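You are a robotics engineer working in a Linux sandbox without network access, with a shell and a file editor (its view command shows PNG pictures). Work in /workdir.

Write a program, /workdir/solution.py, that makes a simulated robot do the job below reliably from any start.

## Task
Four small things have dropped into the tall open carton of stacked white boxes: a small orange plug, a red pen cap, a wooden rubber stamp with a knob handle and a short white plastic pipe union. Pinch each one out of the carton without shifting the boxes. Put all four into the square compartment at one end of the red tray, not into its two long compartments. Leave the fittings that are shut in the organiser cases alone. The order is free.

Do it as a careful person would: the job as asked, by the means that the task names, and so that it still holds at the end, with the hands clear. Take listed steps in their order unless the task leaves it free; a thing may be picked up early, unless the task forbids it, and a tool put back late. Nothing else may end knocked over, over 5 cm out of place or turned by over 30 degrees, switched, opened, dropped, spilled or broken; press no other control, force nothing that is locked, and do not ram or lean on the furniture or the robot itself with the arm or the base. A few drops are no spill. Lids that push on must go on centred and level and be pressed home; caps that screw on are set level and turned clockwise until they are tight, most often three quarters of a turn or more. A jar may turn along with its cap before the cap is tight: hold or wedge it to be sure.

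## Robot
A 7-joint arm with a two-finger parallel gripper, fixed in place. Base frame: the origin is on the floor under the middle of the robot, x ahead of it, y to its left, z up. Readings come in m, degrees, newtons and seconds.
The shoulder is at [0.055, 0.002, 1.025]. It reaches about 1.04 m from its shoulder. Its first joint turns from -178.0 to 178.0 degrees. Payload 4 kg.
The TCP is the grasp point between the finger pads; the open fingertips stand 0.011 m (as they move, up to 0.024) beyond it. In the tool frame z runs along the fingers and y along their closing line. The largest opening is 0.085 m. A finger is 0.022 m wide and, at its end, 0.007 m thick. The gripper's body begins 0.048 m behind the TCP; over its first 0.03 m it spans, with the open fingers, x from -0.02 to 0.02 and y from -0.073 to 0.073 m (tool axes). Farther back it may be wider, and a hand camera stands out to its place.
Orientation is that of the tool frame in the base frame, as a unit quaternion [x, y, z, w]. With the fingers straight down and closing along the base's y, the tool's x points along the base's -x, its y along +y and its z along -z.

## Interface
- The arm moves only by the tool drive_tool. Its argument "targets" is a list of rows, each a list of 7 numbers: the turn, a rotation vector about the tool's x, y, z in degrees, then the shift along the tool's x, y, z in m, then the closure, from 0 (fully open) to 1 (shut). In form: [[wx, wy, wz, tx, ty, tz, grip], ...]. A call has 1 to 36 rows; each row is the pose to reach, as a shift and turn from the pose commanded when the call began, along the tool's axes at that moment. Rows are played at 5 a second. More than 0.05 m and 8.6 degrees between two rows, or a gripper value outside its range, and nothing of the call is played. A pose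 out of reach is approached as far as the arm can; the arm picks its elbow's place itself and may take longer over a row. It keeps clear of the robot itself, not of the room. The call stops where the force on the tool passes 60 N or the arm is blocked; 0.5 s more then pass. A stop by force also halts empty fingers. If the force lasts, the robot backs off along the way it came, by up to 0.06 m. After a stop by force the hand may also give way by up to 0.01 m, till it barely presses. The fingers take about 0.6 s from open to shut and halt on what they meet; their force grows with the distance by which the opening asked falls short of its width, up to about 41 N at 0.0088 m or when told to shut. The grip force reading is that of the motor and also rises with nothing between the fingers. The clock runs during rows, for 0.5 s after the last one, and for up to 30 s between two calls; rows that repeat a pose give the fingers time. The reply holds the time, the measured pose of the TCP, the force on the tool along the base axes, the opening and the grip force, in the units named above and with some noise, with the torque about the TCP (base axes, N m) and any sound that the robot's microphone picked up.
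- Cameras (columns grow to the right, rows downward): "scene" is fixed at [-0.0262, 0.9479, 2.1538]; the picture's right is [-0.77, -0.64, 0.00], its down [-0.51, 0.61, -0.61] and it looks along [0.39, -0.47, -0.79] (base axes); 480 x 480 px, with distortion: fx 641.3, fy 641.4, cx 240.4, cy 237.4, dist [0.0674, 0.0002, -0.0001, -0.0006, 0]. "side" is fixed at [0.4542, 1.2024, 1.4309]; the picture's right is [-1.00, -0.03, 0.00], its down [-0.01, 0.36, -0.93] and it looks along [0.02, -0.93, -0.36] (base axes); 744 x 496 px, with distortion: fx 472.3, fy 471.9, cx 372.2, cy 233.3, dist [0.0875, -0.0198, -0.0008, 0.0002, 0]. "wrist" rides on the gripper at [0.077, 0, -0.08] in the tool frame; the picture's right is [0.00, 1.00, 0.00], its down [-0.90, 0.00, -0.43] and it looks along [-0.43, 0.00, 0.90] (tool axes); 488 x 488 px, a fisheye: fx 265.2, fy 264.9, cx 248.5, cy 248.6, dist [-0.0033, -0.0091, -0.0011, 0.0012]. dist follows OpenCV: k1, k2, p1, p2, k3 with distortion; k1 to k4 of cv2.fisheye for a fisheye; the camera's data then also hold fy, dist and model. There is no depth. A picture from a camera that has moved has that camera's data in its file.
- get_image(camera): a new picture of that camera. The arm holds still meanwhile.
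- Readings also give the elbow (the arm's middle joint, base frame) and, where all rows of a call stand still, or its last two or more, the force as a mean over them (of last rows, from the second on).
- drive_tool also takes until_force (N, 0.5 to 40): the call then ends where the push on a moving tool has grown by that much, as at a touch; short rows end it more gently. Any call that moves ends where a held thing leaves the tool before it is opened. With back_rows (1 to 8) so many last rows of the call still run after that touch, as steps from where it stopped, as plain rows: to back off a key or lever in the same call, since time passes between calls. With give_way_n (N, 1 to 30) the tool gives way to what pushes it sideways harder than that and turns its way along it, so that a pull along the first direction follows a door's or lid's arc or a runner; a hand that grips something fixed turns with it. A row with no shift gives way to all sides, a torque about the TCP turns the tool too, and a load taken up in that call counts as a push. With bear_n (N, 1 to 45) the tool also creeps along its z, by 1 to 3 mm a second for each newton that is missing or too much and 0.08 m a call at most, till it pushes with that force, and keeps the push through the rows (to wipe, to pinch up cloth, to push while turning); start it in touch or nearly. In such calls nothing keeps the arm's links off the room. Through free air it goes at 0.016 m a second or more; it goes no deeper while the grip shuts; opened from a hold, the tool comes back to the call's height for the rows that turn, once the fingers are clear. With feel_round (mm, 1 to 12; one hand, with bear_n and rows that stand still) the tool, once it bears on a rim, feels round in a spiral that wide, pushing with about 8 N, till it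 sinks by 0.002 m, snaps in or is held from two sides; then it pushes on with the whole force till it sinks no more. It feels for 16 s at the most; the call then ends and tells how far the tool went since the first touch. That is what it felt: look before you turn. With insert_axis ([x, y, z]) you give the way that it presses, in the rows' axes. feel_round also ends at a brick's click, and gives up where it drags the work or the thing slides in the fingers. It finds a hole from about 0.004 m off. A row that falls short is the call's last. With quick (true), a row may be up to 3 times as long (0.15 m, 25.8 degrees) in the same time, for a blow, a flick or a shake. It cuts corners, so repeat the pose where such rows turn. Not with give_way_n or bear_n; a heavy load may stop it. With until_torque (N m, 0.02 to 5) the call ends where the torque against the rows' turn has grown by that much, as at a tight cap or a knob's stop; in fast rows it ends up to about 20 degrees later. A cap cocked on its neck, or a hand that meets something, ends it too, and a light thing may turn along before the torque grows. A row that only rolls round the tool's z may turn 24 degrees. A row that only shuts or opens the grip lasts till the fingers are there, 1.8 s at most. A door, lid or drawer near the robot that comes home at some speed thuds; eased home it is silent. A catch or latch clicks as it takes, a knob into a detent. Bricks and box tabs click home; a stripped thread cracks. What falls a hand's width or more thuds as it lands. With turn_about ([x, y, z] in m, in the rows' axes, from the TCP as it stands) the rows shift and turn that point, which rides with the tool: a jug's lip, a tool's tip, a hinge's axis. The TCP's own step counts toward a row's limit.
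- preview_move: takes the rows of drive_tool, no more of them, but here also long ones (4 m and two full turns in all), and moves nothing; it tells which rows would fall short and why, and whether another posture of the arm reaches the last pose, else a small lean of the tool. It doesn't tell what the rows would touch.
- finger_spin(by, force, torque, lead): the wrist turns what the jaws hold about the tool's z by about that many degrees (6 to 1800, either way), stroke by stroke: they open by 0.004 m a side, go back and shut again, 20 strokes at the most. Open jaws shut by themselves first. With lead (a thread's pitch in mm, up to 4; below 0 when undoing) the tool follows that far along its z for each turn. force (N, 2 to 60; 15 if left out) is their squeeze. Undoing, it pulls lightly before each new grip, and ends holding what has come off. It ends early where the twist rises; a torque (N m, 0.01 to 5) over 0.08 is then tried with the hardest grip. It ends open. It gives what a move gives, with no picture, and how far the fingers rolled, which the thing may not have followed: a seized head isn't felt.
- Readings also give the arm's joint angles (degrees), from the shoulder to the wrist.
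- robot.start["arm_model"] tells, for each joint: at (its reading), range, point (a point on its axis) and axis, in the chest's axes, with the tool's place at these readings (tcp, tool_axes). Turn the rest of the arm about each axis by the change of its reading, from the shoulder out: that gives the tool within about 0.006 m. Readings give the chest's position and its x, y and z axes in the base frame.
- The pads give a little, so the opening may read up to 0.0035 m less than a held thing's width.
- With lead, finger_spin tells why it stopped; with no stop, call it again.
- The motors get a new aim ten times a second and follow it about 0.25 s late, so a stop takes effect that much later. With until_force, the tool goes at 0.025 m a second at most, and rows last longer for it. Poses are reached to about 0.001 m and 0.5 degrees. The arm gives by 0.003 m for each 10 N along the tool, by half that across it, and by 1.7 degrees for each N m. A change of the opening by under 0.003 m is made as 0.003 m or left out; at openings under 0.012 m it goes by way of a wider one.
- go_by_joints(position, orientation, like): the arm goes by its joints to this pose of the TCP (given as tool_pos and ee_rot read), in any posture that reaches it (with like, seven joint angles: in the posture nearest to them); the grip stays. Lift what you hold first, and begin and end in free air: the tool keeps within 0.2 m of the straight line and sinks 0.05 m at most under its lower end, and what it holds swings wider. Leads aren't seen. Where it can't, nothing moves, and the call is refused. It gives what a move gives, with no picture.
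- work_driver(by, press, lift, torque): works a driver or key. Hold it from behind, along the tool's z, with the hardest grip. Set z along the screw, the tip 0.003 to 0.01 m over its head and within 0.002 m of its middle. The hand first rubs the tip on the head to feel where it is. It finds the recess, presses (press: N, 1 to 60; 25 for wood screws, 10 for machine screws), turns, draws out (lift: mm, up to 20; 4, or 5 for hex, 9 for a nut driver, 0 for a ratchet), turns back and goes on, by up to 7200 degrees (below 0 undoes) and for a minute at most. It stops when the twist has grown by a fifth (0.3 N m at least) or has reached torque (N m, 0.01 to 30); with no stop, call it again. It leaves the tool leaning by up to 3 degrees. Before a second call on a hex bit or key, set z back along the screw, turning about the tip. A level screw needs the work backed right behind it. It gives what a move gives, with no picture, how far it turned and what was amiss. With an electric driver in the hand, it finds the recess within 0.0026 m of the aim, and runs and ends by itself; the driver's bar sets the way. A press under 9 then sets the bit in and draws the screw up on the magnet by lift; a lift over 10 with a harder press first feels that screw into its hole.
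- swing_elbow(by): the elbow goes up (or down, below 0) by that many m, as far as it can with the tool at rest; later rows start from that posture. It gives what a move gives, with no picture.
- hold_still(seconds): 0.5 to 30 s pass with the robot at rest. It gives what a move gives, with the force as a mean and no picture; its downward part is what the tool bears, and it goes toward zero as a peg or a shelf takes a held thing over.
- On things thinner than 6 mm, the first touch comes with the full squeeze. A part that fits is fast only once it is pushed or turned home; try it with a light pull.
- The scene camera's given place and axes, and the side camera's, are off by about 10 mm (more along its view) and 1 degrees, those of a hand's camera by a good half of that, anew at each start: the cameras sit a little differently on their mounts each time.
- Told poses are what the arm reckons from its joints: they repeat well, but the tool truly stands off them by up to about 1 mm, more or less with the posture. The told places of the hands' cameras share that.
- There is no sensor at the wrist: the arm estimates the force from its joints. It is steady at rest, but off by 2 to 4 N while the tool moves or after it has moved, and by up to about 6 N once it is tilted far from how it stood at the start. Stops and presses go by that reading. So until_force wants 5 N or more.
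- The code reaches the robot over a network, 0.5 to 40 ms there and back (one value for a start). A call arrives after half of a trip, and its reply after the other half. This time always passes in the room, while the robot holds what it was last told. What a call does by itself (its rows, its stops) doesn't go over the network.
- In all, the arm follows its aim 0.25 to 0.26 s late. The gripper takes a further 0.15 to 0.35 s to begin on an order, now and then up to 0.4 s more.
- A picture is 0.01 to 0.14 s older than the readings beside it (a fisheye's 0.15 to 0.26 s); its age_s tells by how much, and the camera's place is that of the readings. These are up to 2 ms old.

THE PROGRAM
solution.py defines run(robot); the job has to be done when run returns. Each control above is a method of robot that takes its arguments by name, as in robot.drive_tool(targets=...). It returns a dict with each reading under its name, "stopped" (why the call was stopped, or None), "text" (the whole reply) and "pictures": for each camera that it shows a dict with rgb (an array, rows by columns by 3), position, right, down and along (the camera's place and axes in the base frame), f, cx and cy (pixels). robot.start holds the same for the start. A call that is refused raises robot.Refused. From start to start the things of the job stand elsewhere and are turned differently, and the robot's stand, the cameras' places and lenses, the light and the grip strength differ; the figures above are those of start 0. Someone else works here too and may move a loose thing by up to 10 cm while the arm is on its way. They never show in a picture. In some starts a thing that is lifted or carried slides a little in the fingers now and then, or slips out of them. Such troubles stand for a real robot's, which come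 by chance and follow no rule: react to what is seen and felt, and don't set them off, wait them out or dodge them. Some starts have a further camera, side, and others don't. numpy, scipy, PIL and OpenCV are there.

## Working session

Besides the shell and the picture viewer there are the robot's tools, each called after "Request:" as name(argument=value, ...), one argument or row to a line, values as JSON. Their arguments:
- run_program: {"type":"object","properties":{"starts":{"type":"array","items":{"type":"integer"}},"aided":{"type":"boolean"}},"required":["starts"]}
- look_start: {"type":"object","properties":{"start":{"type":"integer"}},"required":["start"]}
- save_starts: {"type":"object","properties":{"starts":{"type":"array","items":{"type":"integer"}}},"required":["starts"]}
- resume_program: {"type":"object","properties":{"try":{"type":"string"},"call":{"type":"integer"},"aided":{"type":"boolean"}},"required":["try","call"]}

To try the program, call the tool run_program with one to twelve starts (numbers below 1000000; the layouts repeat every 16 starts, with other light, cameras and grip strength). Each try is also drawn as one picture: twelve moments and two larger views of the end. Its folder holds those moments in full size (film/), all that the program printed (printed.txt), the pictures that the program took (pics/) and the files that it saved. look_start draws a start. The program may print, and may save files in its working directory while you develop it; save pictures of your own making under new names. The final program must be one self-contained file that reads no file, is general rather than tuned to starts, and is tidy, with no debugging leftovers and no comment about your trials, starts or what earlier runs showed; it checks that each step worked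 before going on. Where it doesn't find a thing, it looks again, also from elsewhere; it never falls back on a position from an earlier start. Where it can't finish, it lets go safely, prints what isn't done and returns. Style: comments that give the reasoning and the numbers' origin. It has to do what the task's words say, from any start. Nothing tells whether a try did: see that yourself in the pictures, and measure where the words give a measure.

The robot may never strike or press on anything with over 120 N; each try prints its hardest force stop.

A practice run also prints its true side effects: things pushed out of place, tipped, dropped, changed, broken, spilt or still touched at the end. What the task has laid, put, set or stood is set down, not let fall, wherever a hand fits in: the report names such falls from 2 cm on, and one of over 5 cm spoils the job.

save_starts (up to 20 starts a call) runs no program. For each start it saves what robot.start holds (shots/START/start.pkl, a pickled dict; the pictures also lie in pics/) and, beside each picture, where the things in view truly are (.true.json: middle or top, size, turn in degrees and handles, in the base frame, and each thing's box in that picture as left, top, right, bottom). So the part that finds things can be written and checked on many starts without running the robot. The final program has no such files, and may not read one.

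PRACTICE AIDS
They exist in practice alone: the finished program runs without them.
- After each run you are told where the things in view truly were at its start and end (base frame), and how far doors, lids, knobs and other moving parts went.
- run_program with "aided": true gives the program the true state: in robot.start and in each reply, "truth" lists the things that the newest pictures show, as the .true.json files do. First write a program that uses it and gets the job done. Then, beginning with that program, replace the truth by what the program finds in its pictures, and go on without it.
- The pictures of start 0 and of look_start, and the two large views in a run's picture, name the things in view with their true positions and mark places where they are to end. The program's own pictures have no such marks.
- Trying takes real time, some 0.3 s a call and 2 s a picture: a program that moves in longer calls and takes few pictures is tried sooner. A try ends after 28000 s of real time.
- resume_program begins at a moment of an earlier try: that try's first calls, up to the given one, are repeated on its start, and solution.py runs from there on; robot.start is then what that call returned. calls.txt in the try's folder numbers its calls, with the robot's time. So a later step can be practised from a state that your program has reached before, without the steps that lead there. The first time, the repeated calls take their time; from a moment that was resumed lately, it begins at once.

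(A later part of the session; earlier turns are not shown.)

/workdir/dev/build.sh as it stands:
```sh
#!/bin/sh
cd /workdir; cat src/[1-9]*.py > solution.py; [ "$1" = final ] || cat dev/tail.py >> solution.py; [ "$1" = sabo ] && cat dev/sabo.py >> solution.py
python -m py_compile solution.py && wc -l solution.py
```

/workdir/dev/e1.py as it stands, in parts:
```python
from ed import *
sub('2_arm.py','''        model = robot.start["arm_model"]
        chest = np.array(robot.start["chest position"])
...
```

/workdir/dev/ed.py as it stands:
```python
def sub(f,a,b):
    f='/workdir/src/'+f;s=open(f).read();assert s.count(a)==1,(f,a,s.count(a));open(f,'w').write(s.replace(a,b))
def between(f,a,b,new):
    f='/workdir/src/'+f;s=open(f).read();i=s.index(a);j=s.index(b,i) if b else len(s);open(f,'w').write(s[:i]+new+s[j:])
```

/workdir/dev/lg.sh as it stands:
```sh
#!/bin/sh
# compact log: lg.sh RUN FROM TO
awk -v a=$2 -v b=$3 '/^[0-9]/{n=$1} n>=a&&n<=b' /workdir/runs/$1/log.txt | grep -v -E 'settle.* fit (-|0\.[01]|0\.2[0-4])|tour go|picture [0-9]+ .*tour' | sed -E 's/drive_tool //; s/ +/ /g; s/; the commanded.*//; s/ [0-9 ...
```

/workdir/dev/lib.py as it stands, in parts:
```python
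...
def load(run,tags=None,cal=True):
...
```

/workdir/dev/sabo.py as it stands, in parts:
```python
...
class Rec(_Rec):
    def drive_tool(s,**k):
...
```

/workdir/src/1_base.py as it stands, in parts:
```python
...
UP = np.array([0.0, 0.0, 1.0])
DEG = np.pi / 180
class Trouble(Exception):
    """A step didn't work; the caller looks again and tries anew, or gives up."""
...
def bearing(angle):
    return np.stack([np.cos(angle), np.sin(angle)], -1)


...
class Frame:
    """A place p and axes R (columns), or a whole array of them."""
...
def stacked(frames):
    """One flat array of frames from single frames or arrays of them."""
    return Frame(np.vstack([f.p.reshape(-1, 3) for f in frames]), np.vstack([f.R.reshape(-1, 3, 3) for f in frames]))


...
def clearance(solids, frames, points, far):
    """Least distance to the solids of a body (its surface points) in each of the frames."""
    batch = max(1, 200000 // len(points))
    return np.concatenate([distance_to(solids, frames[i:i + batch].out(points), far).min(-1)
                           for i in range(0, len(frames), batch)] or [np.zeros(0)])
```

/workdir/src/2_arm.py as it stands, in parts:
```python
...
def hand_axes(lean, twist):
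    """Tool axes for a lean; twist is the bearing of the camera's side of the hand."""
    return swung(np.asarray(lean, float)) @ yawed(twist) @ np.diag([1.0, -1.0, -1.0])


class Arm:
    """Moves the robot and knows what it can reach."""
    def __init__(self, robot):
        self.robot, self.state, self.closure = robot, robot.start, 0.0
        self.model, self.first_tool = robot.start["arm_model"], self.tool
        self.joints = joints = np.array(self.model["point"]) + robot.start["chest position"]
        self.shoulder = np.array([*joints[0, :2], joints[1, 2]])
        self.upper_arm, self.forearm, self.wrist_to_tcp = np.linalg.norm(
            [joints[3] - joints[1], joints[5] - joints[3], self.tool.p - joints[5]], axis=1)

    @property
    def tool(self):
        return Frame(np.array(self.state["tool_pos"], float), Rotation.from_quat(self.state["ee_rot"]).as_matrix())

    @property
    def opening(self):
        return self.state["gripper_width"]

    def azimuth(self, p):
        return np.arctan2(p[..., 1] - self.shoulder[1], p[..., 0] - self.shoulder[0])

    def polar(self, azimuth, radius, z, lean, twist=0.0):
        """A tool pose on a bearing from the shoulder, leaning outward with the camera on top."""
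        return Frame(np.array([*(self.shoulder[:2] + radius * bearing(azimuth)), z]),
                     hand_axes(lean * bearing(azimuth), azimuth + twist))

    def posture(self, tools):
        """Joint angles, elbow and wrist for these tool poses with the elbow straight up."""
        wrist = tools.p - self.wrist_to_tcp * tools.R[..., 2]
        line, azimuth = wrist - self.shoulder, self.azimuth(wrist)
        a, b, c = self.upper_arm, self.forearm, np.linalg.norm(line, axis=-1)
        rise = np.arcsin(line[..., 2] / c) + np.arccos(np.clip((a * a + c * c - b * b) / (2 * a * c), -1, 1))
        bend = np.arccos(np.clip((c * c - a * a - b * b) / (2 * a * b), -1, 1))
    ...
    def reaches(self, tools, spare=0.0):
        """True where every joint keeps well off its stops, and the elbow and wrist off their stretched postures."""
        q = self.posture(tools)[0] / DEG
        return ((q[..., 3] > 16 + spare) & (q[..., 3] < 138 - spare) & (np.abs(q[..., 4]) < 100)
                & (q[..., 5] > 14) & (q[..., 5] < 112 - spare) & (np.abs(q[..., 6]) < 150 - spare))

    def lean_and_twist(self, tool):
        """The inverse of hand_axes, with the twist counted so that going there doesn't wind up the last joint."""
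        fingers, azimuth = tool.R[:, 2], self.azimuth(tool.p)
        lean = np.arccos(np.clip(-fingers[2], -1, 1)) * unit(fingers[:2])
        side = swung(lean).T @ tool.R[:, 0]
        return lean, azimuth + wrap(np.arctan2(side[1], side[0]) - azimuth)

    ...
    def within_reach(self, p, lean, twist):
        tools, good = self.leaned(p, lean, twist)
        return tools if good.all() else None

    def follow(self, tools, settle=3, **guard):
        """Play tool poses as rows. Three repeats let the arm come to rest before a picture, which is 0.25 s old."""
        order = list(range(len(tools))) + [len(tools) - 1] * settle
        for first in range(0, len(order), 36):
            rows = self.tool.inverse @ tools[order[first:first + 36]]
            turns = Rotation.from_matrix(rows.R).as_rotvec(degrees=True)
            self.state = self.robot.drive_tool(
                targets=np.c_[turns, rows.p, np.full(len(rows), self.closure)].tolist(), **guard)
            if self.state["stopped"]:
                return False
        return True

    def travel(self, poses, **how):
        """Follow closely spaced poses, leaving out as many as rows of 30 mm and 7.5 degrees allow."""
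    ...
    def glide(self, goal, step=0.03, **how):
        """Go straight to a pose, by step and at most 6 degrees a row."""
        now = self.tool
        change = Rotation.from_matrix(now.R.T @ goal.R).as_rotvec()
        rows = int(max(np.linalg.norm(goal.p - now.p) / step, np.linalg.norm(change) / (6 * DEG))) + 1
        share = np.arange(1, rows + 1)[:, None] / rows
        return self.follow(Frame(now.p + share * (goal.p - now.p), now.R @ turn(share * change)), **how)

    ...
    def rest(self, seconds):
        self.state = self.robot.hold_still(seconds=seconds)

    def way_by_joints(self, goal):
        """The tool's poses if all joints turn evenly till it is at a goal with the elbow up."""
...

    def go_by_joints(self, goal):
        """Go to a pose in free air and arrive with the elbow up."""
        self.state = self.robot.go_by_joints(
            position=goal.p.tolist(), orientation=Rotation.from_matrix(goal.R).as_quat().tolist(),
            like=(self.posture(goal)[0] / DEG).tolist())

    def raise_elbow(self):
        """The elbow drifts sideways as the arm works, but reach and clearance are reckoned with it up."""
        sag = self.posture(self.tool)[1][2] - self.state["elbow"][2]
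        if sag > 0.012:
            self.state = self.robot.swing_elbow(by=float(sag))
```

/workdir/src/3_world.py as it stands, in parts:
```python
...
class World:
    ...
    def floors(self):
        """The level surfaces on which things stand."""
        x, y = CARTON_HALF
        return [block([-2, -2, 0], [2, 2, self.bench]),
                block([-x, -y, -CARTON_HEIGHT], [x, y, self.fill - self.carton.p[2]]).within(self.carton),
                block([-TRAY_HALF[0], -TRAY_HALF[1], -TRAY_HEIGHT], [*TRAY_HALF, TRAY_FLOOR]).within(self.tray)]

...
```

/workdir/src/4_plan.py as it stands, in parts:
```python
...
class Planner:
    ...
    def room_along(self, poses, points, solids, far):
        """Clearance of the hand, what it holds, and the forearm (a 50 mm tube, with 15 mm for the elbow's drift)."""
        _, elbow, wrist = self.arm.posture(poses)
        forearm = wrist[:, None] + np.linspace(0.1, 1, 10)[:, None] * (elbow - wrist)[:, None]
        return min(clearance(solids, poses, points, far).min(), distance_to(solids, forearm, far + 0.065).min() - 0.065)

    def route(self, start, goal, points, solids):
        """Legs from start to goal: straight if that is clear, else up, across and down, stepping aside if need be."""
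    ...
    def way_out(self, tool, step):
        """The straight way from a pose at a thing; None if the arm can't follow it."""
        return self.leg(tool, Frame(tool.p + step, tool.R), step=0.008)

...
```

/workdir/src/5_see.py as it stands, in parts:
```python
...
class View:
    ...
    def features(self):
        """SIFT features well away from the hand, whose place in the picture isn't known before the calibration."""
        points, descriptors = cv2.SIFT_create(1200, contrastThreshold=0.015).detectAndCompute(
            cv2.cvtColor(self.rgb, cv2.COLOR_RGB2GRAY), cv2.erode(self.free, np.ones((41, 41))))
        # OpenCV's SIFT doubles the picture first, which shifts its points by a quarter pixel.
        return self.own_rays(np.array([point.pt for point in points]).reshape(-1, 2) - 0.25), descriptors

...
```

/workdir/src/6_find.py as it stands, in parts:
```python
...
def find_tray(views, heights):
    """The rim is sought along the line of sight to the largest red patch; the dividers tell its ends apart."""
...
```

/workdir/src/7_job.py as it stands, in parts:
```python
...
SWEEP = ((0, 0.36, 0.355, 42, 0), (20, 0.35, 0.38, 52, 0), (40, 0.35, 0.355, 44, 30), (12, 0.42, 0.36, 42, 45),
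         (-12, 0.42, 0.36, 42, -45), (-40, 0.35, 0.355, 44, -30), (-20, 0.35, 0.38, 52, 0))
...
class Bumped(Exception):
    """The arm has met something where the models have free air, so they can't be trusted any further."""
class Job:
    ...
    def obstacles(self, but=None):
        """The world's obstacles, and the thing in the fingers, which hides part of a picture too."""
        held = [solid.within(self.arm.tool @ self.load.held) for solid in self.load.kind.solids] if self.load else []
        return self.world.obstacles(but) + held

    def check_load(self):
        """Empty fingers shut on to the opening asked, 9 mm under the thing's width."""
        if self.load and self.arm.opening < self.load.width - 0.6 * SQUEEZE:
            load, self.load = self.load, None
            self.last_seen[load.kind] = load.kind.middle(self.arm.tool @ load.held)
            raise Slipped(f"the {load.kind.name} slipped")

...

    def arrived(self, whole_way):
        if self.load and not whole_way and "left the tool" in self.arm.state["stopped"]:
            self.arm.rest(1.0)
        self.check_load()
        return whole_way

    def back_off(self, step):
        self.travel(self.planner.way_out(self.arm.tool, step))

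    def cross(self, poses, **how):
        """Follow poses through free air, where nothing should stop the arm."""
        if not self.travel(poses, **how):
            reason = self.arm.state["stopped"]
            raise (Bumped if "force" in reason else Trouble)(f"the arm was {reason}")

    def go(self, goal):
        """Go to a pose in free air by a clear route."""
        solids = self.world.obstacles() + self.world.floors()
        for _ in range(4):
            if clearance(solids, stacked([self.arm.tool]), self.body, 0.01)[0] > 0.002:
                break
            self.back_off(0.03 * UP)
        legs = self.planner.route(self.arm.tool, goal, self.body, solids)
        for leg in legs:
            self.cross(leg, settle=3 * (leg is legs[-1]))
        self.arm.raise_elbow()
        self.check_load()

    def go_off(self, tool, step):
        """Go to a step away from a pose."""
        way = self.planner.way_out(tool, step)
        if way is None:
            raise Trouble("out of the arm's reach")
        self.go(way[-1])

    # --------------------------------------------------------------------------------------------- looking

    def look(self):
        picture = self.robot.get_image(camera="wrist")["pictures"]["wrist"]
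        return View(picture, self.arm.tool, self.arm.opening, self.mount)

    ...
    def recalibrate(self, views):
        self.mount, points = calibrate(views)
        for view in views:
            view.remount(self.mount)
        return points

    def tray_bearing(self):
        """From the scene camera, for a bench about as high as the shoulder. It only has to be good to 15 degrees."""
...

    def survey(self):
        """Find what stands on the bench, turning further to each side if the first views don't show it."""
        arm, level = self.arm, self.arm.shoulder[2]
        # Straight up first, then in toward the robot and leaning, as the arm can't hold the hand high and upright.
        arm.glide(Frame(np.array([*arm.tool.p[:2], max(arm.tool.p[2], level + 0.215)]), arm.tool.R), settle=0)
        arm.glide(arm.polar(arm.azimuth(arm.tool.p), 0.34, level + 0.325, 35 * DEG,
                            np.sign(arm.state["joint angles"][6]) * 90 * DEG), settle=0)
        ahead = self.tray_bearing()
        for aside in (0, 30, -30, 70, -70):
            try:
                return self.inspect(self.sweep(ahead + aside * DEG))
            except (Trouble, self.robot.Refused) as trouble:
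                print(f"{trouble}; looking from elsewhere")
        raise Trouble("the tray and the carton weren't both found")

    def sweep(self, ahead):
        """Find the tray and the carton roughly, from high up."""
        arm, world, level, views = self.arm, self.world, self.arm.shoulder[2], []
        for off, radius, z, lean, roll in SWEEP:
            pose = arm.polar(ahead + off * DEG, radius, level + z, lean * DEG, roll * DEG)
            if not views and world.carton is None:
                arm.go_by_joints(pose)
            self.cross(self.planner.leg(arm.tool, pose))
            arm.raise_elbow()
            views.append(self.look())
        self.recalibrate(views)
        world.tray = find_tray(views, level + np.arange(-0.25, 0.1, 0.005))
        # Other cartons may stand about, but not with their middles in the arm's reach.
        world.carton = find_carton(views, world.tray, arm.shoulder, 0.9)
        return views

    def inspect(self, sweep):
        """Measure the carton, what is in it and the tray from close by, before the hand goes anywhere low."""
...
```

```bash
cd /workdir && cat src/5_see.py
```

```text
# --------------------------------------------------------------------------------------------------- pictures

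BINS = 12       # of an edge's direction in a picture, 15 degrees each

# Ranges of hue and saturation, wide enough for the cameras' colour casts and for the tray's red glow.
RED, CARDBOARD = (-10, 16, 0.5, 1), (14, 48, 0.25, 1)
COLOURS = {PLUG: (5, 32, 0.55, 1), CAP: (-12, 12, 0.5, 1), STAMP: (14, 46, 0.3, 0.85), UNION: (-180, 180, 0, 0.55)}


def to_hsv(rgb):
    """Hue in degrees (red is 0), saturation and brightness."""
    hsv = cv2.cvtColor(cv2.GaussianBlur(rgb.astype(np.float32), (0, 0), 1.0), cv2.COLOR_RGB2HSV)
    hsv[..., 0] = (hsv[..., 0] + 180) % 360 - 180
    return hsv


def coloured(hsv, colour):
    return ((hsv[..., 0] >= colour[0]) & (hsv[..., 0] <= colour[1])
            & (hsv[..., 1] >= colour[2]) & (hsv[..., 1] <= colour[3]))


class View:
    """One picture of the hand's camera, a fisheye."""

    def __init__(self, picture, tool, opening, mount):
        self.picture, self.rgb, self.tool, self.opening = picture, picture["rgb"], tool, opening
        axes = np.column_stack([picture["right"], picture["down"], picture["along"]])
        self.told = Frame(np.array(picture["position"], float), Rotation.from_matrix(axes).as_matrix())
        self.focal, self.centre = np.array([picture["f"], picture["fy"]]), np.array([picture["cx"], picture["cy"]])
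        self.lens = np.array(picture["dist"][:4], float)
        self.hsv = to_hsv(self.rgb)[..., :2].astype(np.float16)
        self.remount(mount)

    def remount(self, mount):
        """Correct the camera's told frame, and mark the pixels that show neither the hand nor the lens's dark rim."""
        self.frame = self.told @ mount
        self.free = np.zeros(self.rgb.shape[:2], np.uint8)
        cv2.circle(self.free, self.centre.round().astype(int), int(self.focal[0]), 1, -1)
        for part in hand_parts(self.opening):
            cv2.fillConvexPoly(self.free, cv2.convexHull(self.project(self.tool.out(part)).round().astype(np.int32)), 0)
        self.free = cv2.erode(self.free, np.ones((7, 7)), borderValue=0)

    def project(self, points):
        x, y, z = np.moveaxis(self.frame.into(points), -1, 0).astype(np.float32)
        k, off_axis = self.lens.astype(np.float32), np.sqrt(x * x + y * y) + np.float32(1e-9)
        angle = np.minimum(np.arctan2(off_axis, z), 1.5)
        square = angle * angle
        scale = angle * (1 + square * (k[0] + square * (k[1] + square * (k[2] + square * k[3])))) / off_axis
        return np.stack([x * scale, y * scale], -1) * self.focal.astype(np.float32) + self.centre.astype(np.float32)

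    def own_rays(self, pixels):
        """Directions in the camera's axes."""
        bent = (np.asarray(pixels, float) - self.centre) / self.focal
        angles = np.linspace(0, 1.5, 600)
        angle = np.interp(np.linalg.norm(bent, axis=-1), angles * np.polyval([*self.lens[::-1], 1], angles ** 2), angles)
        return np.concatenate([unit(bent) * np.sin(angle)[..., None], np.cos(angle)[..., None]], -1)

    def rays(self, pixels):
        return self.own_rays(pixels) @ self.frame.R.T

    def cells(self, pixels):
        """Row and column of each pixel; those outside the picture get its border, which is never free."""
        return tuple(np.clip(pixels[..., 1 - i] + 0.5, 0, self.free.shape[i] - 1).astype(np.int32) for i in (0, 1))

    def sees(self, points, solids):
        return (self.free[self.cells(self.project(points))] > 0) & ~hidden(solids, self.frame.p, points)

    def shows(self, points, colour):
        return coloured(self.hsv[self.cells(self.project(points))], colour)

    @cached_property
    def features(self):
        """SIFT features well away from the hand, whose place in the picture isn't known before the calibration."""
        points, descriptors = cv2.SIFT_create(1200, contrastThreshold=0.015).detectAndCompute(
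            cv2.cvtColor(self.rgb, cv2.COLOR_RGB2GRAY), cv2.erode(self.free, np.ones((41, 41))))
        # OpenCV's SIFT doubles the picture first, which shifts its points by a quarter pixel.
        return self.own_rays(np.array([point.pt for point in points]).reshape(-1, 2) - 0.25), descriptors

    @cached_property
    def edges(self):
        """Thin edges to a fraction of a pixel: their places, normals and strengths (0 to 1)."""
        # Grain grows with the root of the light, so this scale treats shade and sun alike.
        image = cv2.GaussianBlur(self.rgb.astype(np.float32), (0, 0), 0.9)
        light = np.sqrt(cv2.GaussianBlur(image, (0, 0), 8) + 40)
        gx, gy = cv2.Sobel(image, -1, 1, 0) / light, cv2.Sobel(image, -1, 0, 1) / light
        xx, yy, xy = (gx * gx).sum(2), (gy * gy).sum(2), 2 * (gx * gy).sum(2)
        normal, size = bearing(np.arctan2(xy, xx - yy) / 2), np.sqrt(xx + yy + np.hypot(xx - yy, xy))
        size /= np.percentile(size[self.free > 0], 25)
        steps = (normal * np.minimum(size * 30, 30000)[..., None]).astype(np.int16)
        on_edge = cv2.Canny(steps[..., 0], steps[..., 1], 45, 90, L2gradient=True) > 0
        places, normal, peak = np.argwhere(on_edge)[:, ::-1], normal[on_edge], size[on_edge]
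        before, after = (ndimage.map_coordinates(size, (places + s * normal).T[::-1], order=1) for s in (-1, 1))
        shift = np.clip((before - after) / (2 * (before + after - 2 * peak) - 1e-9), -0.6, 0.6)
        return (places + normal * shift[:, None]).astype(np.float32), normal, np.minimum(peak / 5, 1)

    @lru_cache(maxsize=12)
    def edge_tables(self):
        """For each bin of direction and each pixel: the nearest edge within 20 degrees, and how dense such edges are.

        They take 6 MB, so they are kept for no more views than one fit uses.
        """
        places, normals, strengths = self.edges
        nearest, density = [], []
        for wanted in bearing(np.arange(BINS) * np.pi / BINS):
            alike = np.flatnonzero(np.abs(normals @ wanted) > np.cos(20 * DEG))
            index, weight = np.zeros(self.free.shape, np.int32), np.zeros(self.free.shape, np.float32)
            index[self.cells(places[alike])], weight[self.cells(places[alike])] = alike, strengths[alike]
            labels = cv2.distanceTransformWithLabels((weight == 0).astype(np.uint8), cv2.DIST_L2, 5,
                                                     labelType=cv2.DIST_LABEL_PIXEL)[1]
            nearest.append(np.append(0, index[weight > 0])[labels].astype(np.uint16))
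            density.append(cv2.GaussianBlur(weight, (0, 0), 8)[::4, ::4].copy())
        return np.array(nearest), np.array(density)

    def across(self, points, tangents):
        """The normals, in the picture, of edges that run along these tangents."""
        along = unit(self.project(points + 0.001 * tangents) - self.project(points))
        return np.stack([along[..., 1], -along[..., 0]], -1)

    def match(self, pixels, normals, scale):
        """For each expected edge: the offset of the nearest like one, its fit (0 to 1), and the fit by chance."""
        (places, _, strengths), (nearest, density) = self.edges, self.edge_tables()
        bins = np.round(np.arctan2(normals[..., 1], normals[..., 0]) * BINS / np.pi).astype(np.int32) % BINS
        rows, columns = self.cells(pixels)
        index, free = nearest[bins, rows, columns], self.free[rows, columns]
        dx, dy = places[index, 0] - pixels[..., 0], places[index, 1] - pixels[..., 1]
        offset, aside = dx * normals[..., 0] + dy * normals[..., 1], dx * normals[..., 1] - dy * normals[..., 0]
        fit = strengths[index] * np.exp(-(offset / scale) ** 2 / 2 - (aside / (scale + 1)) ** 2 / 2)
        chance = 1 - np.exp(-np.float32(2.5 * scale) * density[bins, rows // 4, columns // 4])
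        return offset, fit * free, chance * free


def calibrate(views):
    """The camera's true frame in its told one, and the points in the room that the views agree on.

    The arm's poses are good to a millimetre, so the mount is the one correction that makes the rays through
    matching features meet. Turning the hand between the views tells its shift from that of the room.
    """
    matcher, pairs = cv2.BFMatcher(), []
    for (i, first), (j, second) in itertools.combinations(enumerate(views), 2):
        if min(len(first.features[0]), len(second.features[0])) > 2:
            pairs += [(i, best.queryIdx, j, best.trainIdx)
                      for best, next_best in matcher.knnMatch(first.features[1], second.features[1], k=2)
                      if best.distance < 0.7 * next_best.distance]
    if len(pairs) < 60:
        raise Trouble("too few features to calibrate the camera")
    i, a, j, b = np.array(pairs).T
    offsets = np.cumsum([0] + [len(view.features[0]) for view in views])
    a, b, rays = a + offsets[i], b + offsets[j], np.vstack([view.features[0] for view in views])
    told, owner = stacked([view.told for view in views]), np.repeat(np.arange(len(views)), np.diff(offsets))

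    def lines(x):
        cameras = told @ Frame(x[3:], turn(x[:3]))
        return cameras.p[owner], np.einsum("nij,nj->ni", cameras.R[owner], rays)

    def misses(x):
        eyes, directions = lines(x)
        first, second = (np.cross(eyes[b] - eyes[a], directions[k]) for k in (a, b))
        angles = (first * directions[b]).sum(1) / np.sqrt((first ** 2 + second ** 2).sum(1) + 1e-12)
        return angles * views[0].focal[0]

    def costs(x, pixels):
        # Misses of more than some pixels count ever less. The last six terms keep the mount near its told place
        # (1 degree, 10 mm), the more firmly the fewer views there are to fix it.
        miss = misses(x)
        return np.append(np.sign(miss) * pixels * np.sqrt(np.log1p((miss / pixels) ** 2)),
                         40 / len(views) ** 2 * x / np.repeat([DEG, 0.01], 3))

    x = np.zeros(6)
    for pixels in (2, 0.3):
        x = least_squares(costs, x, args=(pixels,), x_scale=0.01).x

    # A point counts if one feature meets its matches in two other views there, at a usable angle.
    eyes, directions = lines(x)
    base, cosine = eyes[b] - eyes[a], (directions[a] * directions[b]).sum(1)
    depth = (base * (directions[a] - cosine[:, None] * directions[b])).sum(1) / (1 - cosine ** 2 + 1e-12)
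    good = (np.abs(misses(x)) < 0.7) & (cosine < np.cos(8 * DEG)) & (depth > 0.1) & (depth < 1)
    points = (eyes[a] + depth[:, None] * directions[a])[good]
    repeated = cKDTree(points).query(points, k=3)[0][:, 2] < 0.004
    return Frame(x[3:], turn(x[:3])), points[repeated]


# ------------------------------------------------------------------------------------------ fitting the models

@dataclass(frozen=True, eq=False)
class Outline:
    """Short pieces of a model's possible edges, each with the normals of the two faces that meet there."""
    points: np.ndarray
    tangents: np.ndarray
    faces: np.ndarray
    solids: list            # which hide parts of it

    def __add__(self, other):
        return Outline(np.vstack([self.points, other.points]), np.vstack([self.tangents, other.tangents]),
                       np.vstack([self.faces, other.faces]), self.solids + other.solids)

    def seen_from(self, eye, frame):
        """Points and tangents of the pieces that show: the silhouette, and sharp creases turned to the eye."""
        sight = unit(frame.into(eye) - self.points)
        facing = np.einsum("nkj,nj->nk", self.faces, sight) > 0
        sharp = (self.faces[:, 0] * self.faces[:, 1]).sum(1) < 0.6
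        shown = np.flatnonzero(np.where(sharp, facing.any(1), facing[:, 0] != facing[:, 1])
                               & (np.abs((self.tangents * sight).sum(1)) < 0.95))
        shown = shown[~hidden(self.solids, frame.into(eye), self.points[shown])]
        return frame.out(self.points[shown]), self.tangents[shown] @ frame.R.T


def straight_edge(start, end, faces, step):
    start, end = np.array(start, float), np.array(end, float)
    count = max(1, round(np.linalg.norm(end - start) / step))
    return Outline(start + (np.arange(count)[:, None] + 0.5) / count * (end - start),
                   np.tile(unit(end - start), (count, 1)), np.tile(np.array(faces, float), (count, 1, 1)), [])


def joined(outlines):
    return sum(outlines[1:], outlines[0])


def box_outline(solid, step):
    edges = []
    for axis, first, second in itertools.product(range(3), (-1, 1), (-1, 1)):
        along, faces = solid.frame.R[:, axis] * solid.half[axis], np.roll(solid.frame.R.T, -axis, 0)[1:] * [[first], [second]]
        middle = solid.frame.p + np.roll(solid.half, -axis)[1:] @ faces
        edges.append(straight_edge(middle - along, middle + along, faces, step))
    return replace(joined(edges), solids=[solid.shrunk(0.0005)])


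@lru_cache(maxsize=None)
def thing_outline(kind):
    """Lines along its sides every 7.5 degrees, a ring at each bend of its profile, and its base; pieces of 3 mm."""
    profile = np.array(((0, kind.profile[0][1]),) + kind.profile + ((kind.bore, kind.height),)
                       + ((kind.bore, kind.height - 0.01),) * int(kind.bore > 0))
    if kind is UNION:
        profile = np.vstack([[[kind.bore, 0.01], [kind.bore, 0]], profile[1:]])
    normals = unit(np.diff(profile, axis=0))[:, ::-1] * [1, -1]
    parts = []

    def around(pair, angle):
        return np.append(pair[0] * bearing(angle), pair[1])

    for (low, high), normal in zip(zip(profile, profile[1:]), normals):
        if high[1] > low[1]:
            parts += [straight_edge(around(low, a), around(high, a), [around(normal, a + s * 3.75 * DEG) for s in (-1, 1)],
                                    0.003) for a in np.arange(48) * 7.5 * DEG]
    for (radius, z), below, above in zip(profile[1:], normals, normals[1:]):
        if below[0] * above[1] > below[1] * above[0] and not (kind.base and z == kind.base[2]):
            angles = np.linspace(0, 2 * np.pi, round(2 * np.pi * radius / 0.003), endpoint=False)
            parts.append(Outline(np.array([around((radius, z), a) for a in angles]),
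                                 np.array([around((1, 0), a + np.pi / 2) for a in angles]),
                                 np.array([[around(below, a), around(above, a)] for a in angles]), []))
    if kind.base:
        parts.append(box_outline(kind.solids[-1], 0.003))
    cores = [block([-min(r0, r1)] * 2 + [z0], [min(r0, r1)] * 2 + [z1], round=True).shrunk(0.0005)
             for (r0, z0), (r1, z1) in zip(kind.profile, kind.profile[1:]) if z1 > z0]
    outline = joined(parts)
    return replace(outline, solids=outline.solids + cores)


def showing(outline, frame, view, solids):
    points, tangents = outline.seen_from(view.frame.p, frame)
    seen = view.sees(points, solids)
    return points[seen], tangents[seen]


def agreement(outline, frame, views, solids, scale=1.0):
    """The share of an outline's showing pieces that lie on edges beyond chance, and how many show."""
    total, count = 0.0, 0
    for view in views:
        points, tangents = showing(outline, frame, view, solids)
        _, fit, chance = view.match(view.project(points), view.across(points, tangents), scale)
        total, count = total + (fit - chance).sum(), count + len(points)
    return total / (count + 10), count


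# What a fit may change: turns about x, y, z, then shifts along them.
ON_FLOOR, UPRIGHT, FREE = [2, 3, 4], [2, 3, 4, 5], [0, 1, 2, 3, 4, 5]


def refine(outline, frame, views, solids, freedom, scales=(3, 2, 1.4, 1)):
    """Move a model till its edges lie on those of the pictures (least squares, heeding ever nearer edges only)."""
    for scale in scales:
        pieces = [[frame.inverse.out(points), tangents @ frame.R]
                  for points, tangents in (showing(outline, frame, view, solids) for view in views)]
        for _ in range(3):
            pivot = frame.out([outline.points.mean(0)])[0]
            # A little damping (a pixel's worth for 2 degrees or 1 mm) holds what the edges leave open.
            normal, pull = np.diag(np.repeat([1 / (2 * DEG), 1 / 0.001], 3) ** 2), np.zeros(6)
            for view, (points, tangents) in zip(views, pieces):
                points, tangents = frame.out(points), tangents @ frame.R.T
                pixels, normals = view.project(points), view.across(points, tangents)
                offset, fit, _ = view.match(pixels, normals, scale)
                sideways = unit(np.cross(points - view.frame.p, tangents))
                gain = ((view.project(points + 0.001 * sideways) - pixels) * normals).sum(1) / 0.001
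                rows = gain[:, None] * np.c_[np.cross(points - pivot, sideways), sideways]
                normal, pull = normal + (rows.T * fit) @ rows, pull + (rows.T * fit) @ offset
            step = np.zeros(6)
            step[freedom] = np.linalg.solve(normal[np.ix_(freedom, freedom)], pull[freedom])
            frame = Frame(pivot + step[3:] + turn(step[:3]) @ (frame.p - pivot), turn(step[:3]) @ frame.R)
    return frame
```

```bash
cd /workdir && cat > dev/e2.py <<'E'
from ed import *
sub('5_see.py','''        if min(len(first.features[0]), len(second.features[0])) > 2:
''','''        apart = np.linalg.norm(first.told.p - second.told.p)
        if apart > 0.015 and min(len(first.features[0]), len(second.features[0])) > 2:
''')
sub('2_arm.py','''    def polar(self, azimuth, radius, z, lean, twist=0.0):
        """A tool pose on a bearing from the shoulder, leaning outward with the camera on top."""
        return Frame(np.array([*(self.shoulder[:2] + radius * bearing(azimuth)), z]),
                     hand_axes(lean * bearing(azimuth), azimuth + twist))
''','''    def polar(self, azimuth, radius, z, lean, twist=0.0):
        """A tool pose on a bearing from the shoulder, leaning outward with the camera on top, and clear of the mast."""
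        tool = Frame(np.array([*(self.shoulder[:2] + radius * bearing(azimuth)), z]),
                     hand_axes(lean * bearing(azimuth), azimuth + twist))
        return replace(tool, p=tool.p + [max(0, 0.02 - self.off_mast(self.posture(tool)[2])), 0, 0])

    def off_mast(self, wrist):
        """The head on the robot's mast hangs over its left shoulder; a raised wrist has to stay 0.1 m ahead of that."""
        x, y, z = np.moveaxis(wrist - self.shoulder, -1, 0)
        return np.maximum.reduce([x - 0.1, -y, y - 0.35, 0.45 - z])
''')
sub('2_arm.py','''        q = self.posture(tools)[0] / DEG
        return ((q[..., 3] > 16 + spare) & (q[..., 3] < 138 - spare) & (np.abs(q[..., 4]) < 100)
                & (q[..., 5] > 14) & (q[..., 5] < 112 - spare) & (np.abs(q[..., 6]) < 150 - spare))
''','''        angles, _, wrist = self.posture(tools)
        bend, roll, pitch, twist = np.moveaxis(angles[..., 3:] / DEG, -1, 0)
        return ((bend > 16 + spare) & (bend < 138 - spare) & (np.abs(roll) < 100) & (pitch > 14)
                & (pitch < 112 - spare) & (np.abs(twist) < 150 - spare) & (self.off_mast(wrist) > 0))
''')
sub('2_arm.py','''        """Play tool poses as rows. Three repeats let the arm come to rest before a picture, which is 0.25 s old."""
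        order = list(range(len(tools))) + [len(tools) - 1] * settle
        for first in range(0, len(order), 36):
            rows = self.tool.inverse @ tools[order[first:first + 36]]
            turns = Rotation.from_matrix(rows.R).as_rotvec(degrees=True)
            self.state = self.robot.drive_tool(
                targets=np.c_[turns, rows.p, np.full(len(rows), self.closure)].tolist(), **guard)
            if self.state["stopped"]:
                return False
        return True
''','''        """Play tool poses as rows; False if the arm is stopped or falls short.

        Three repeats let it come to rest before a picture, which is 0.25 s old.
        """
        order = list(range(len(tools))) + [len(tools) - 1] * settle
        for first in range(0, len(order), 36):
            poses = tools[order[first:first + 36]]
            rows = self.tool.inverse @ poses
            turns = Rotation.from_matrix(rows.R).as_rotvec(degrees=True)
            self.state = self.robot.drive_tool(
                targets=np.c_[turns, rows.p, np.full(len(rows), self.closure)].tolist(), **guard)
            if not self.is_at(poses[-1]):
                return False
        return True

    def is_at(self, goal):
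        """Poses are reached to 1 mm and 0.5 degrees, and a touch adds up to 3 mm."""
        miss = self.tool.inverse @ goal
        return not self.halt and np.linalg.norm(miss.p) < 0.004 and Rotation.from_matrix(miss.R).magnitude() < 2.5 * DEG
''')
sub('2_arm.py','''    def azimuth(self, p):''','''    @property
    def halt(self):
        """What stopped the last move, if anything did."""
        return self.state.get("stopped") or ""

    def azimuth(self, p):''')
between('2_arm.py','    def go_by_joints(self, goal):','    def raise_elbow','''    def go_by_joints(self, goal):
        """Go to a pose in free air and come to rest there with the elbow up."""
        self.state = self.robot.go_by_joints(
            position=goal.p.tolist(), orientation=Rotation.from_matrix(goal.R).as_quat().tolist(),
            like=(self.posture(goal)[0] / DEG).tolist())
        if not self.is_at(goal):
            return False
        self.rest(0.5)
        return True

    def may_drift(self, goal):
        """Rows let the first joint run off toward its stop when the upper arm stands near upright, or has begun to."""
        now, then = self.posture(stacked([self.tool, goal]))[0] / DEG
        return min(now[1], then[1]) < 12 or abs(self.state["joint angles"][0] - now[0]) > 45

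''')
between('7_job.py','    def arrived(self, whole_way):','    def go_off(','''    def arrived(self, whole_way):
        if self.load and "left the tool" in self.arm.halt:
            self.arm.rest(1.0)
        self.check_load()
        return whole_way

    def back_off(self, step):
        self.travel(self.planner.way_out(self.arm.tool, step))

    def crossed(self, whole_way):
        """Check a move through free air, where nothing should touch the arm."""
        if "force" in self.arm.halt:
            raise Bumped(f"the arm was {self.arm.halt}")
        return self.arrived(whole_way)

    def swing(self, goal, solids):
        """Go by the joints if that way is clear, and so near the straight line that the arm has no cause to leave it."""
        start, way = self.arm.tool, self.arm.way_by_joints(goal)
        aside = np.linalg.norm(way.p - np.linspace(start.p, goal.p, len(way)), axis=1).max()
        if (aside < 0.15 and way.p[:, 2].min() > min(start.p[2], goal.p[2]) - 0.04
                and self.planner.room_along(way, self.body, solids, 0.03) > 0.024):
            with suppress(self.robot.Refused):
                return self.crossed(self.arm.go_by_joints(goal))
        return False

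    def go(self, goal):
        """Go to a pose in free air by a clear route."""
        arm, solids = self.arm, self.world.obstacles() + self.world.floors()
        for _ in range(4):
            if clearance(solids, stacked([arm.tool]), self.body, 0.01)[0] > 0.002:
                break
            self.back_off(0.03 * UP)
        for _ in range(3):
            if arm.may_drift(goal) and self.swing(goal, solids):
                return
            legs = self.planner.route(arm.tool, goal, self.body, solids)
            if all(self.crossed(arm.travel(leg, settle=3 * (leg is legs[-1]))) for leg in legs):
                arm.raise_elbow()
                self.check_load()
                return
            # A row has fallen short, as the elbow has drifted. That is set right here, or else a little higher up.
            higher = arm.within_reach(arm.tool.p + np.outer([0, 0.04, 0.08], UP), *arm.lean_and_twist(arm.tool))
            if not any(self.swing(pose, solids) for pose in higher or ()):
                arm.raise_elbow()
        raise Trouble("the arm doesn't get there")

''')
between('7_job.py','    def survey(self):','        self.recalibrate(views)\n        world.tray = find_tray(views, level','''    def survey(self):
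        """Find what stands on the bench, turning further to each side if the first views don't show it."""
        ahead = self.tray_bearing()
        for aside in (0, -30, 30, -70, 70):
            try:
                return self.inspect(self.sweep(ahead + aside * DEG))
            except (Trouble, self.robot.Refused) as trouble:
                print(f"{trouble}; looking from elsewhere")
        raise Trouble("the tray and the carton weren't both found")

    def sweep(self, ahead):
        """Find the tray and the carton roughly, from high up."""
        arm, world, level, views = self.arm, self.world, self.arm.shoulder[2], []
        # Straight up first, then in toward the robot and leaning, as the arm can't hold the hand high and upright.
        self.crossed(arm.glide(replace(arm.tool, p=np.maximum(arm.tool.p, [-1, -1, level + 0.215])), settle=0))
        twist = np.clip(arm.state["joint angles"][6], -90, 90) * DEG
        self.crossed(arm.glide(arm.polar(arm.azimuth(arm.tool.p), 0.34, level + 0.325, 35 * DEG, twist), settle=0))
        for off, radius, z, lean, roll in SWEEP:
            with suppress(self.robot.Refused):
                self.crossed(arm.go_by_joints(arm.polar(ahead + off * DEG, radius, level + z, lean * DEG, roll * DEG)))
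                views.append(self.look())
''')
E
cd dev && python e2.py && ./build.sh final && cd .. && cat > dev/t2.py <<'E'
import pickle,glob,sys,re,numpy as np
sys.path.insert(0,'/workdir');import solution as S
from types import SimpleNamespace as N
np.set_printoptions(precision=3,suppress=True,linewidth=200)
st=pickle.load(open('shots/14/start.pkl','rb'));arm=S.Arm(N(start=st));D=S.DEG
print([k for k in st])
for ahead in (55,65):
  prev=None
  for off,r,z,l,ro in S.SWEEP:
    t=arm.polar((ahead+off)*D,r,arm.shoulder[2]+z,l*D,ro*D);q,e,w=arm.posture(t)
    if prev is not None:
        arm.state=dict(st,**{'joint angles':prev});way=arm.way_by_joints(t);dev=np.linalg.norm(way.p-np.linspace(way.p[0],t.p,24),axis=1).max()
    else: dev=0
    print(t.p,(q/D).round(),e,w,arm.reaches(t),round(dev,3));prev=q/D
E
python dev/t2.py
```

```text
2030 solution.py
['stopped', 'text', 'time_s', 'tool_pos', 'ee_rot', 'wrist_force', 'wrist_torque', 'gripper_width', 'grip_force', 'joint angles', 'elbow', 'chest position', 'chest axes', 'pictures', 'arm_model']
[0.299 0.295 1.38 ] [ 46. -12.   0.  69.  -6.  82.   7.] [-0.001 -0.064  1.436] [0.18  0.125 1.61 ] True 0
[0.243 0.338 1.405] [ 41. -15.   0.  74. -27.  77.  30.] [-0.024 -0.071  1.431] [0.18  0.103 1.595] True 0.005
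[0.161 0.349 1.38 ] [ 48. -12.   0.  70. -30.  89.  68.] [ 0.002 -0.065  1.437] [0.18  0.135 1.603] True 0.004
[0.261 0.387 1.385] [59. -5.  0. 62. -6. 81. 52.] [ 0.042 -0.029  1.444] [0.18  0.196 1.615] True 0.006
[0.367 0.287 1.385] [ 43.  -7.   0.  64.  -0.  81. -45.] [ 0.023 -0.034  1.443] [0.216 0.145 1.615] True 0.006
[0.398 0.091 1.38 ] [ 15. -17.   0.  73.  -0.  80. -30.] [-0.061 -0.032  1.426] [0.19  0.035 1.603] True 0.014
[0.38  0.201 1.405] [ 27. -18.   0.  75.  -7.  71.   7.] [-0.056 -0.059  1.425] [0.18  0.061 1.595] True 0.004
[0.267 0.326 1.38 ] [ 49. -11.   0.  68. -11.  82.  13.] [ 0.008 -0.06   1.438] [0.18  0.139 1.61 ] True 0
[0.201 0.349 1.405] [ 41. -15.   0.  74. -33.  80.  37.] [-0.021 -0.072  1.431] [0.18  0.106 1.595] True 0.005
[0.117 0.338 1.38 ] [ 49. -13.   0.  71. -35.  93.  75.] [-0.001 -0.071  1.435] [0.173 0.131 1.603] True 0.004
[0.226 0.409 1.385] [ 60.  -3.   0.  61. -11.  82.  59.] [ 0.047 -0.021  1.445] [0.18  0.208 1.615] True 0.006
[0.313 0.336 1.385] [ 53.  -7.   0.  64.  -0.  81. -45.] [ 0.03  -0.04   1.443] [0.188 0.17  1.615] True 0.004
[0.377 0.148 1.38 ] [ 25. -17.   0.  73.  -0.  80. -30.] [-0.054 -0.053  1.426] [0.182 0.057 1.603] True 0.014
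[0.352 0.248 1.405] [ 32. -17.   0.  75. -11.  71.  12.] [-0.045 -0.066  1.427] [0.18  0.075 1.595] True 0.004
```

```bash
cd /workdir && dev/lg.sh 008_start14 120 400 | grep -E "orange plug|##" | cut -c1-140 | head -70
```

```text
 settle orange plug 12v [0.6063 0.3181 1.1567] up 1.00 moved 1.5 fit 0.60
 find_thing orange plug 0.60
 pick orange plug lean 13 twist 0 room 9.0 w 0.023 span 0.023 away [0. 0. 0.0493]
 settle orange plug 1v [0.6049 0.3196 1.1567] up 1.00 moved 2.0 fit 0.58
 pick orange plug lean 13 twist 0 room 9.0 w 0.023 span 0.023 away [0. 0. 0.0493]
 settle orange plug 1v [0.6044 0.3201 1.1567] up 1.00 moved 0.7 fit 0.55
 settle orange plug 1v [0.6049 0.3196 1.1567] up 1.00 moved 0.7 fit 0.58
## the fingers didn't shut on the orange plug; looking again
 settle orange plug 4v [0.6052 0.3195 1.1556] up 1.00 moved 0.4 fit 0.54
 find_thing orange plug 0.54
 pick orange plug lean 13 twist 0 room 9.0 w 0.023 span 0.023 away [0. 0. 0.0504]
 settle orange plug 1v [0.6047 0.3199 1.1556] up 1.00 moved 0.7 fit 0.56
 pick orange plug lean 13 twist 0 room 9.0 w 0.023 span 0.023 away [0. 0. 0.0504]
 settle orange plug 1v [0.6049 0.3196 1.1556] up 1.00 moved 0.4 fit 0.51
 settle orange plug 1v [0.6045 0.3197 1.1556] up 1.00 moved 0.4 fit 0.47
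 pick orange plug lean 13 twist 0 room 9.0 w 0.023 span 0.023 away [0. 0. 0.0504]
 settle orange plug 1v [0.6046 0.3197 1.1556] up 1.00 moved 0.1 fit 0.58
 settle orange plug 1v [0.6042 0.3196 1.1556] up 1.00 moved 0.4 fit 0.51
## the fingers didn't shut on the orange plug; looking again
 settle orange plug 4v [0.6049 0.32 1.156 ] up 1.00 moved 1.0 fit 0.54
 find_thing orange plug 0.54
 pick orange plug lean 13 twist 0 room 9.0 w 0.023 span 0.023 away [0. 0. 0.0501]
 settle orange plug 1v [0.6046 0.3203 1.156 ] up 1.00 moved 0.5 fit 0.57
 pick orange plug lean 13 twist 0 room 9.0 w 0.023 span 0.023 away [0. 0. 0.0501]
 settle orange plug 1v [0.6043 0.3204 1.156 ] up 1.00 moved 0.3 fit 0.53
 settle orange plug 1v [0.6044 0.3202 1.156 ] up 1.00 moved 0.2 fit 0.52
 pick orange plug lean 13 twist 0 room 9.0 w 0.023 span 0.023 away [0. 0. 0.0501]
 settle orange plug 1v [0.6046 0.3205 1.156 ] up 1.00 moved 0.3 fit 0.56
 settle orange plug 1v [0.6043 0.3203 1.156 ] up 1.00 moved 0.4 fit 0.55
## the fingers didn't shut on the orange plug; looking again
 settle orange plug 4v [0.6054 0.3205 1.1559] up 1.00 moved 1.8 fit 0.55
 find_thing orange plug 0.55
 settle orange plug 1v [0.6032 0.3195 1.1559] up 1.00 moved 2.4 fit 0.55
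 settle orange plug 1v [0.6027 0.3194 1.1559] up 1.00 moved 3.0 fit 0.50
#### drop red pen cap transit [0.4018 0.3633 1.259 ]
## the red pen cap slipped; looking again
## no clear way for the hand; looking again
## no clear way for the hand; looking again
 settle orange plug 1v [0.6026 0.3182 1.1559] up 1.00 moved 3.6 fit 0.56
 settle orange plug 1v [0.6025 0.318 1.1559] up 1.00 moved 3.8 fit 0.53
 settle orange plug 4v [0.6078 0.3209 1.1555] up 1.00 moved 2.4 fit 0.54
 pick orange plug lean 19 twist 0 room 9.0 w 0.023 span 0.023 away [0. 0. 0.0502]
 settle orange plug 1v [0.6067 0.3211 1.1555] up 1.00 moved 1.1 fit 0.57
 settle orange plug 1v [0.6069 0.3214 1.1555] up 1.00 moved 0.3 fit 0.51
## the fingers didn't shut on the orange plug; looking again
 settle orange plug 4v [0.6071 0.3209 1.1558] up 1.00 moved 0.7 fit 0.55
 find_thing orange plug 0.55
 pick orange plug lean 19 twist 0 room 9.0 w 0.023 span 0.023 away [0. 0. 0.0499]
 settle orange plug 1v [0.6065 0.3209 1.1558] up 1.00 moved 0.7 fit 0.53
 settle orange plug 1v [0.6067 0.3209 1.1558] up 1.00 moved 0.2 fit 0.53
## the fingers didn't shut on the orange plug; looking again
 settle orange plug 4v [0.6069 0.3213 1.1557] up 1.00 moved 0.4 fit 0.56
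 find_thing orange plug 0.56
 pick orange plug lean 19 twist 0 room 9.0 w 0.023 span 0.023 away [0. 0. 0.05]
 settle orange plug 1v [0.6064 0.3217 1.1557] up 1.00 moved 0.7 fit 0.53
 settle orange plug 1v [0.6064 0.3218 1.1557] up 1.00 moved 0.1 fit 0.53
## the fingers didn't shut on the orange plug; looking again
 settle orange plug 4v [0.4546 0.3047 0.8853] up -0.26 moved 5.3 fit 0.26
 settle orange plug 4v [0.2931 0.4865 0.9004] up -0.47 moved 9.6 fit 0.25
 settle orange plug 4v [0.2414 0.4813 0.8861] up -1.00 moved 2.9 fit 0.31
 settle orange plug 4v [0.2797 0.4718 0.8776] up -0.97 moved 20.9 fit 0.53
 find_thing orange plug 0.53
## no clear way for the hand; looking again
## the hand was stopped on its way down to the red pen cap; looking again
## no clear way for the hand; looking again
## no clear way for the hand; looking again
## Not in the square compartment: red pen cap
```

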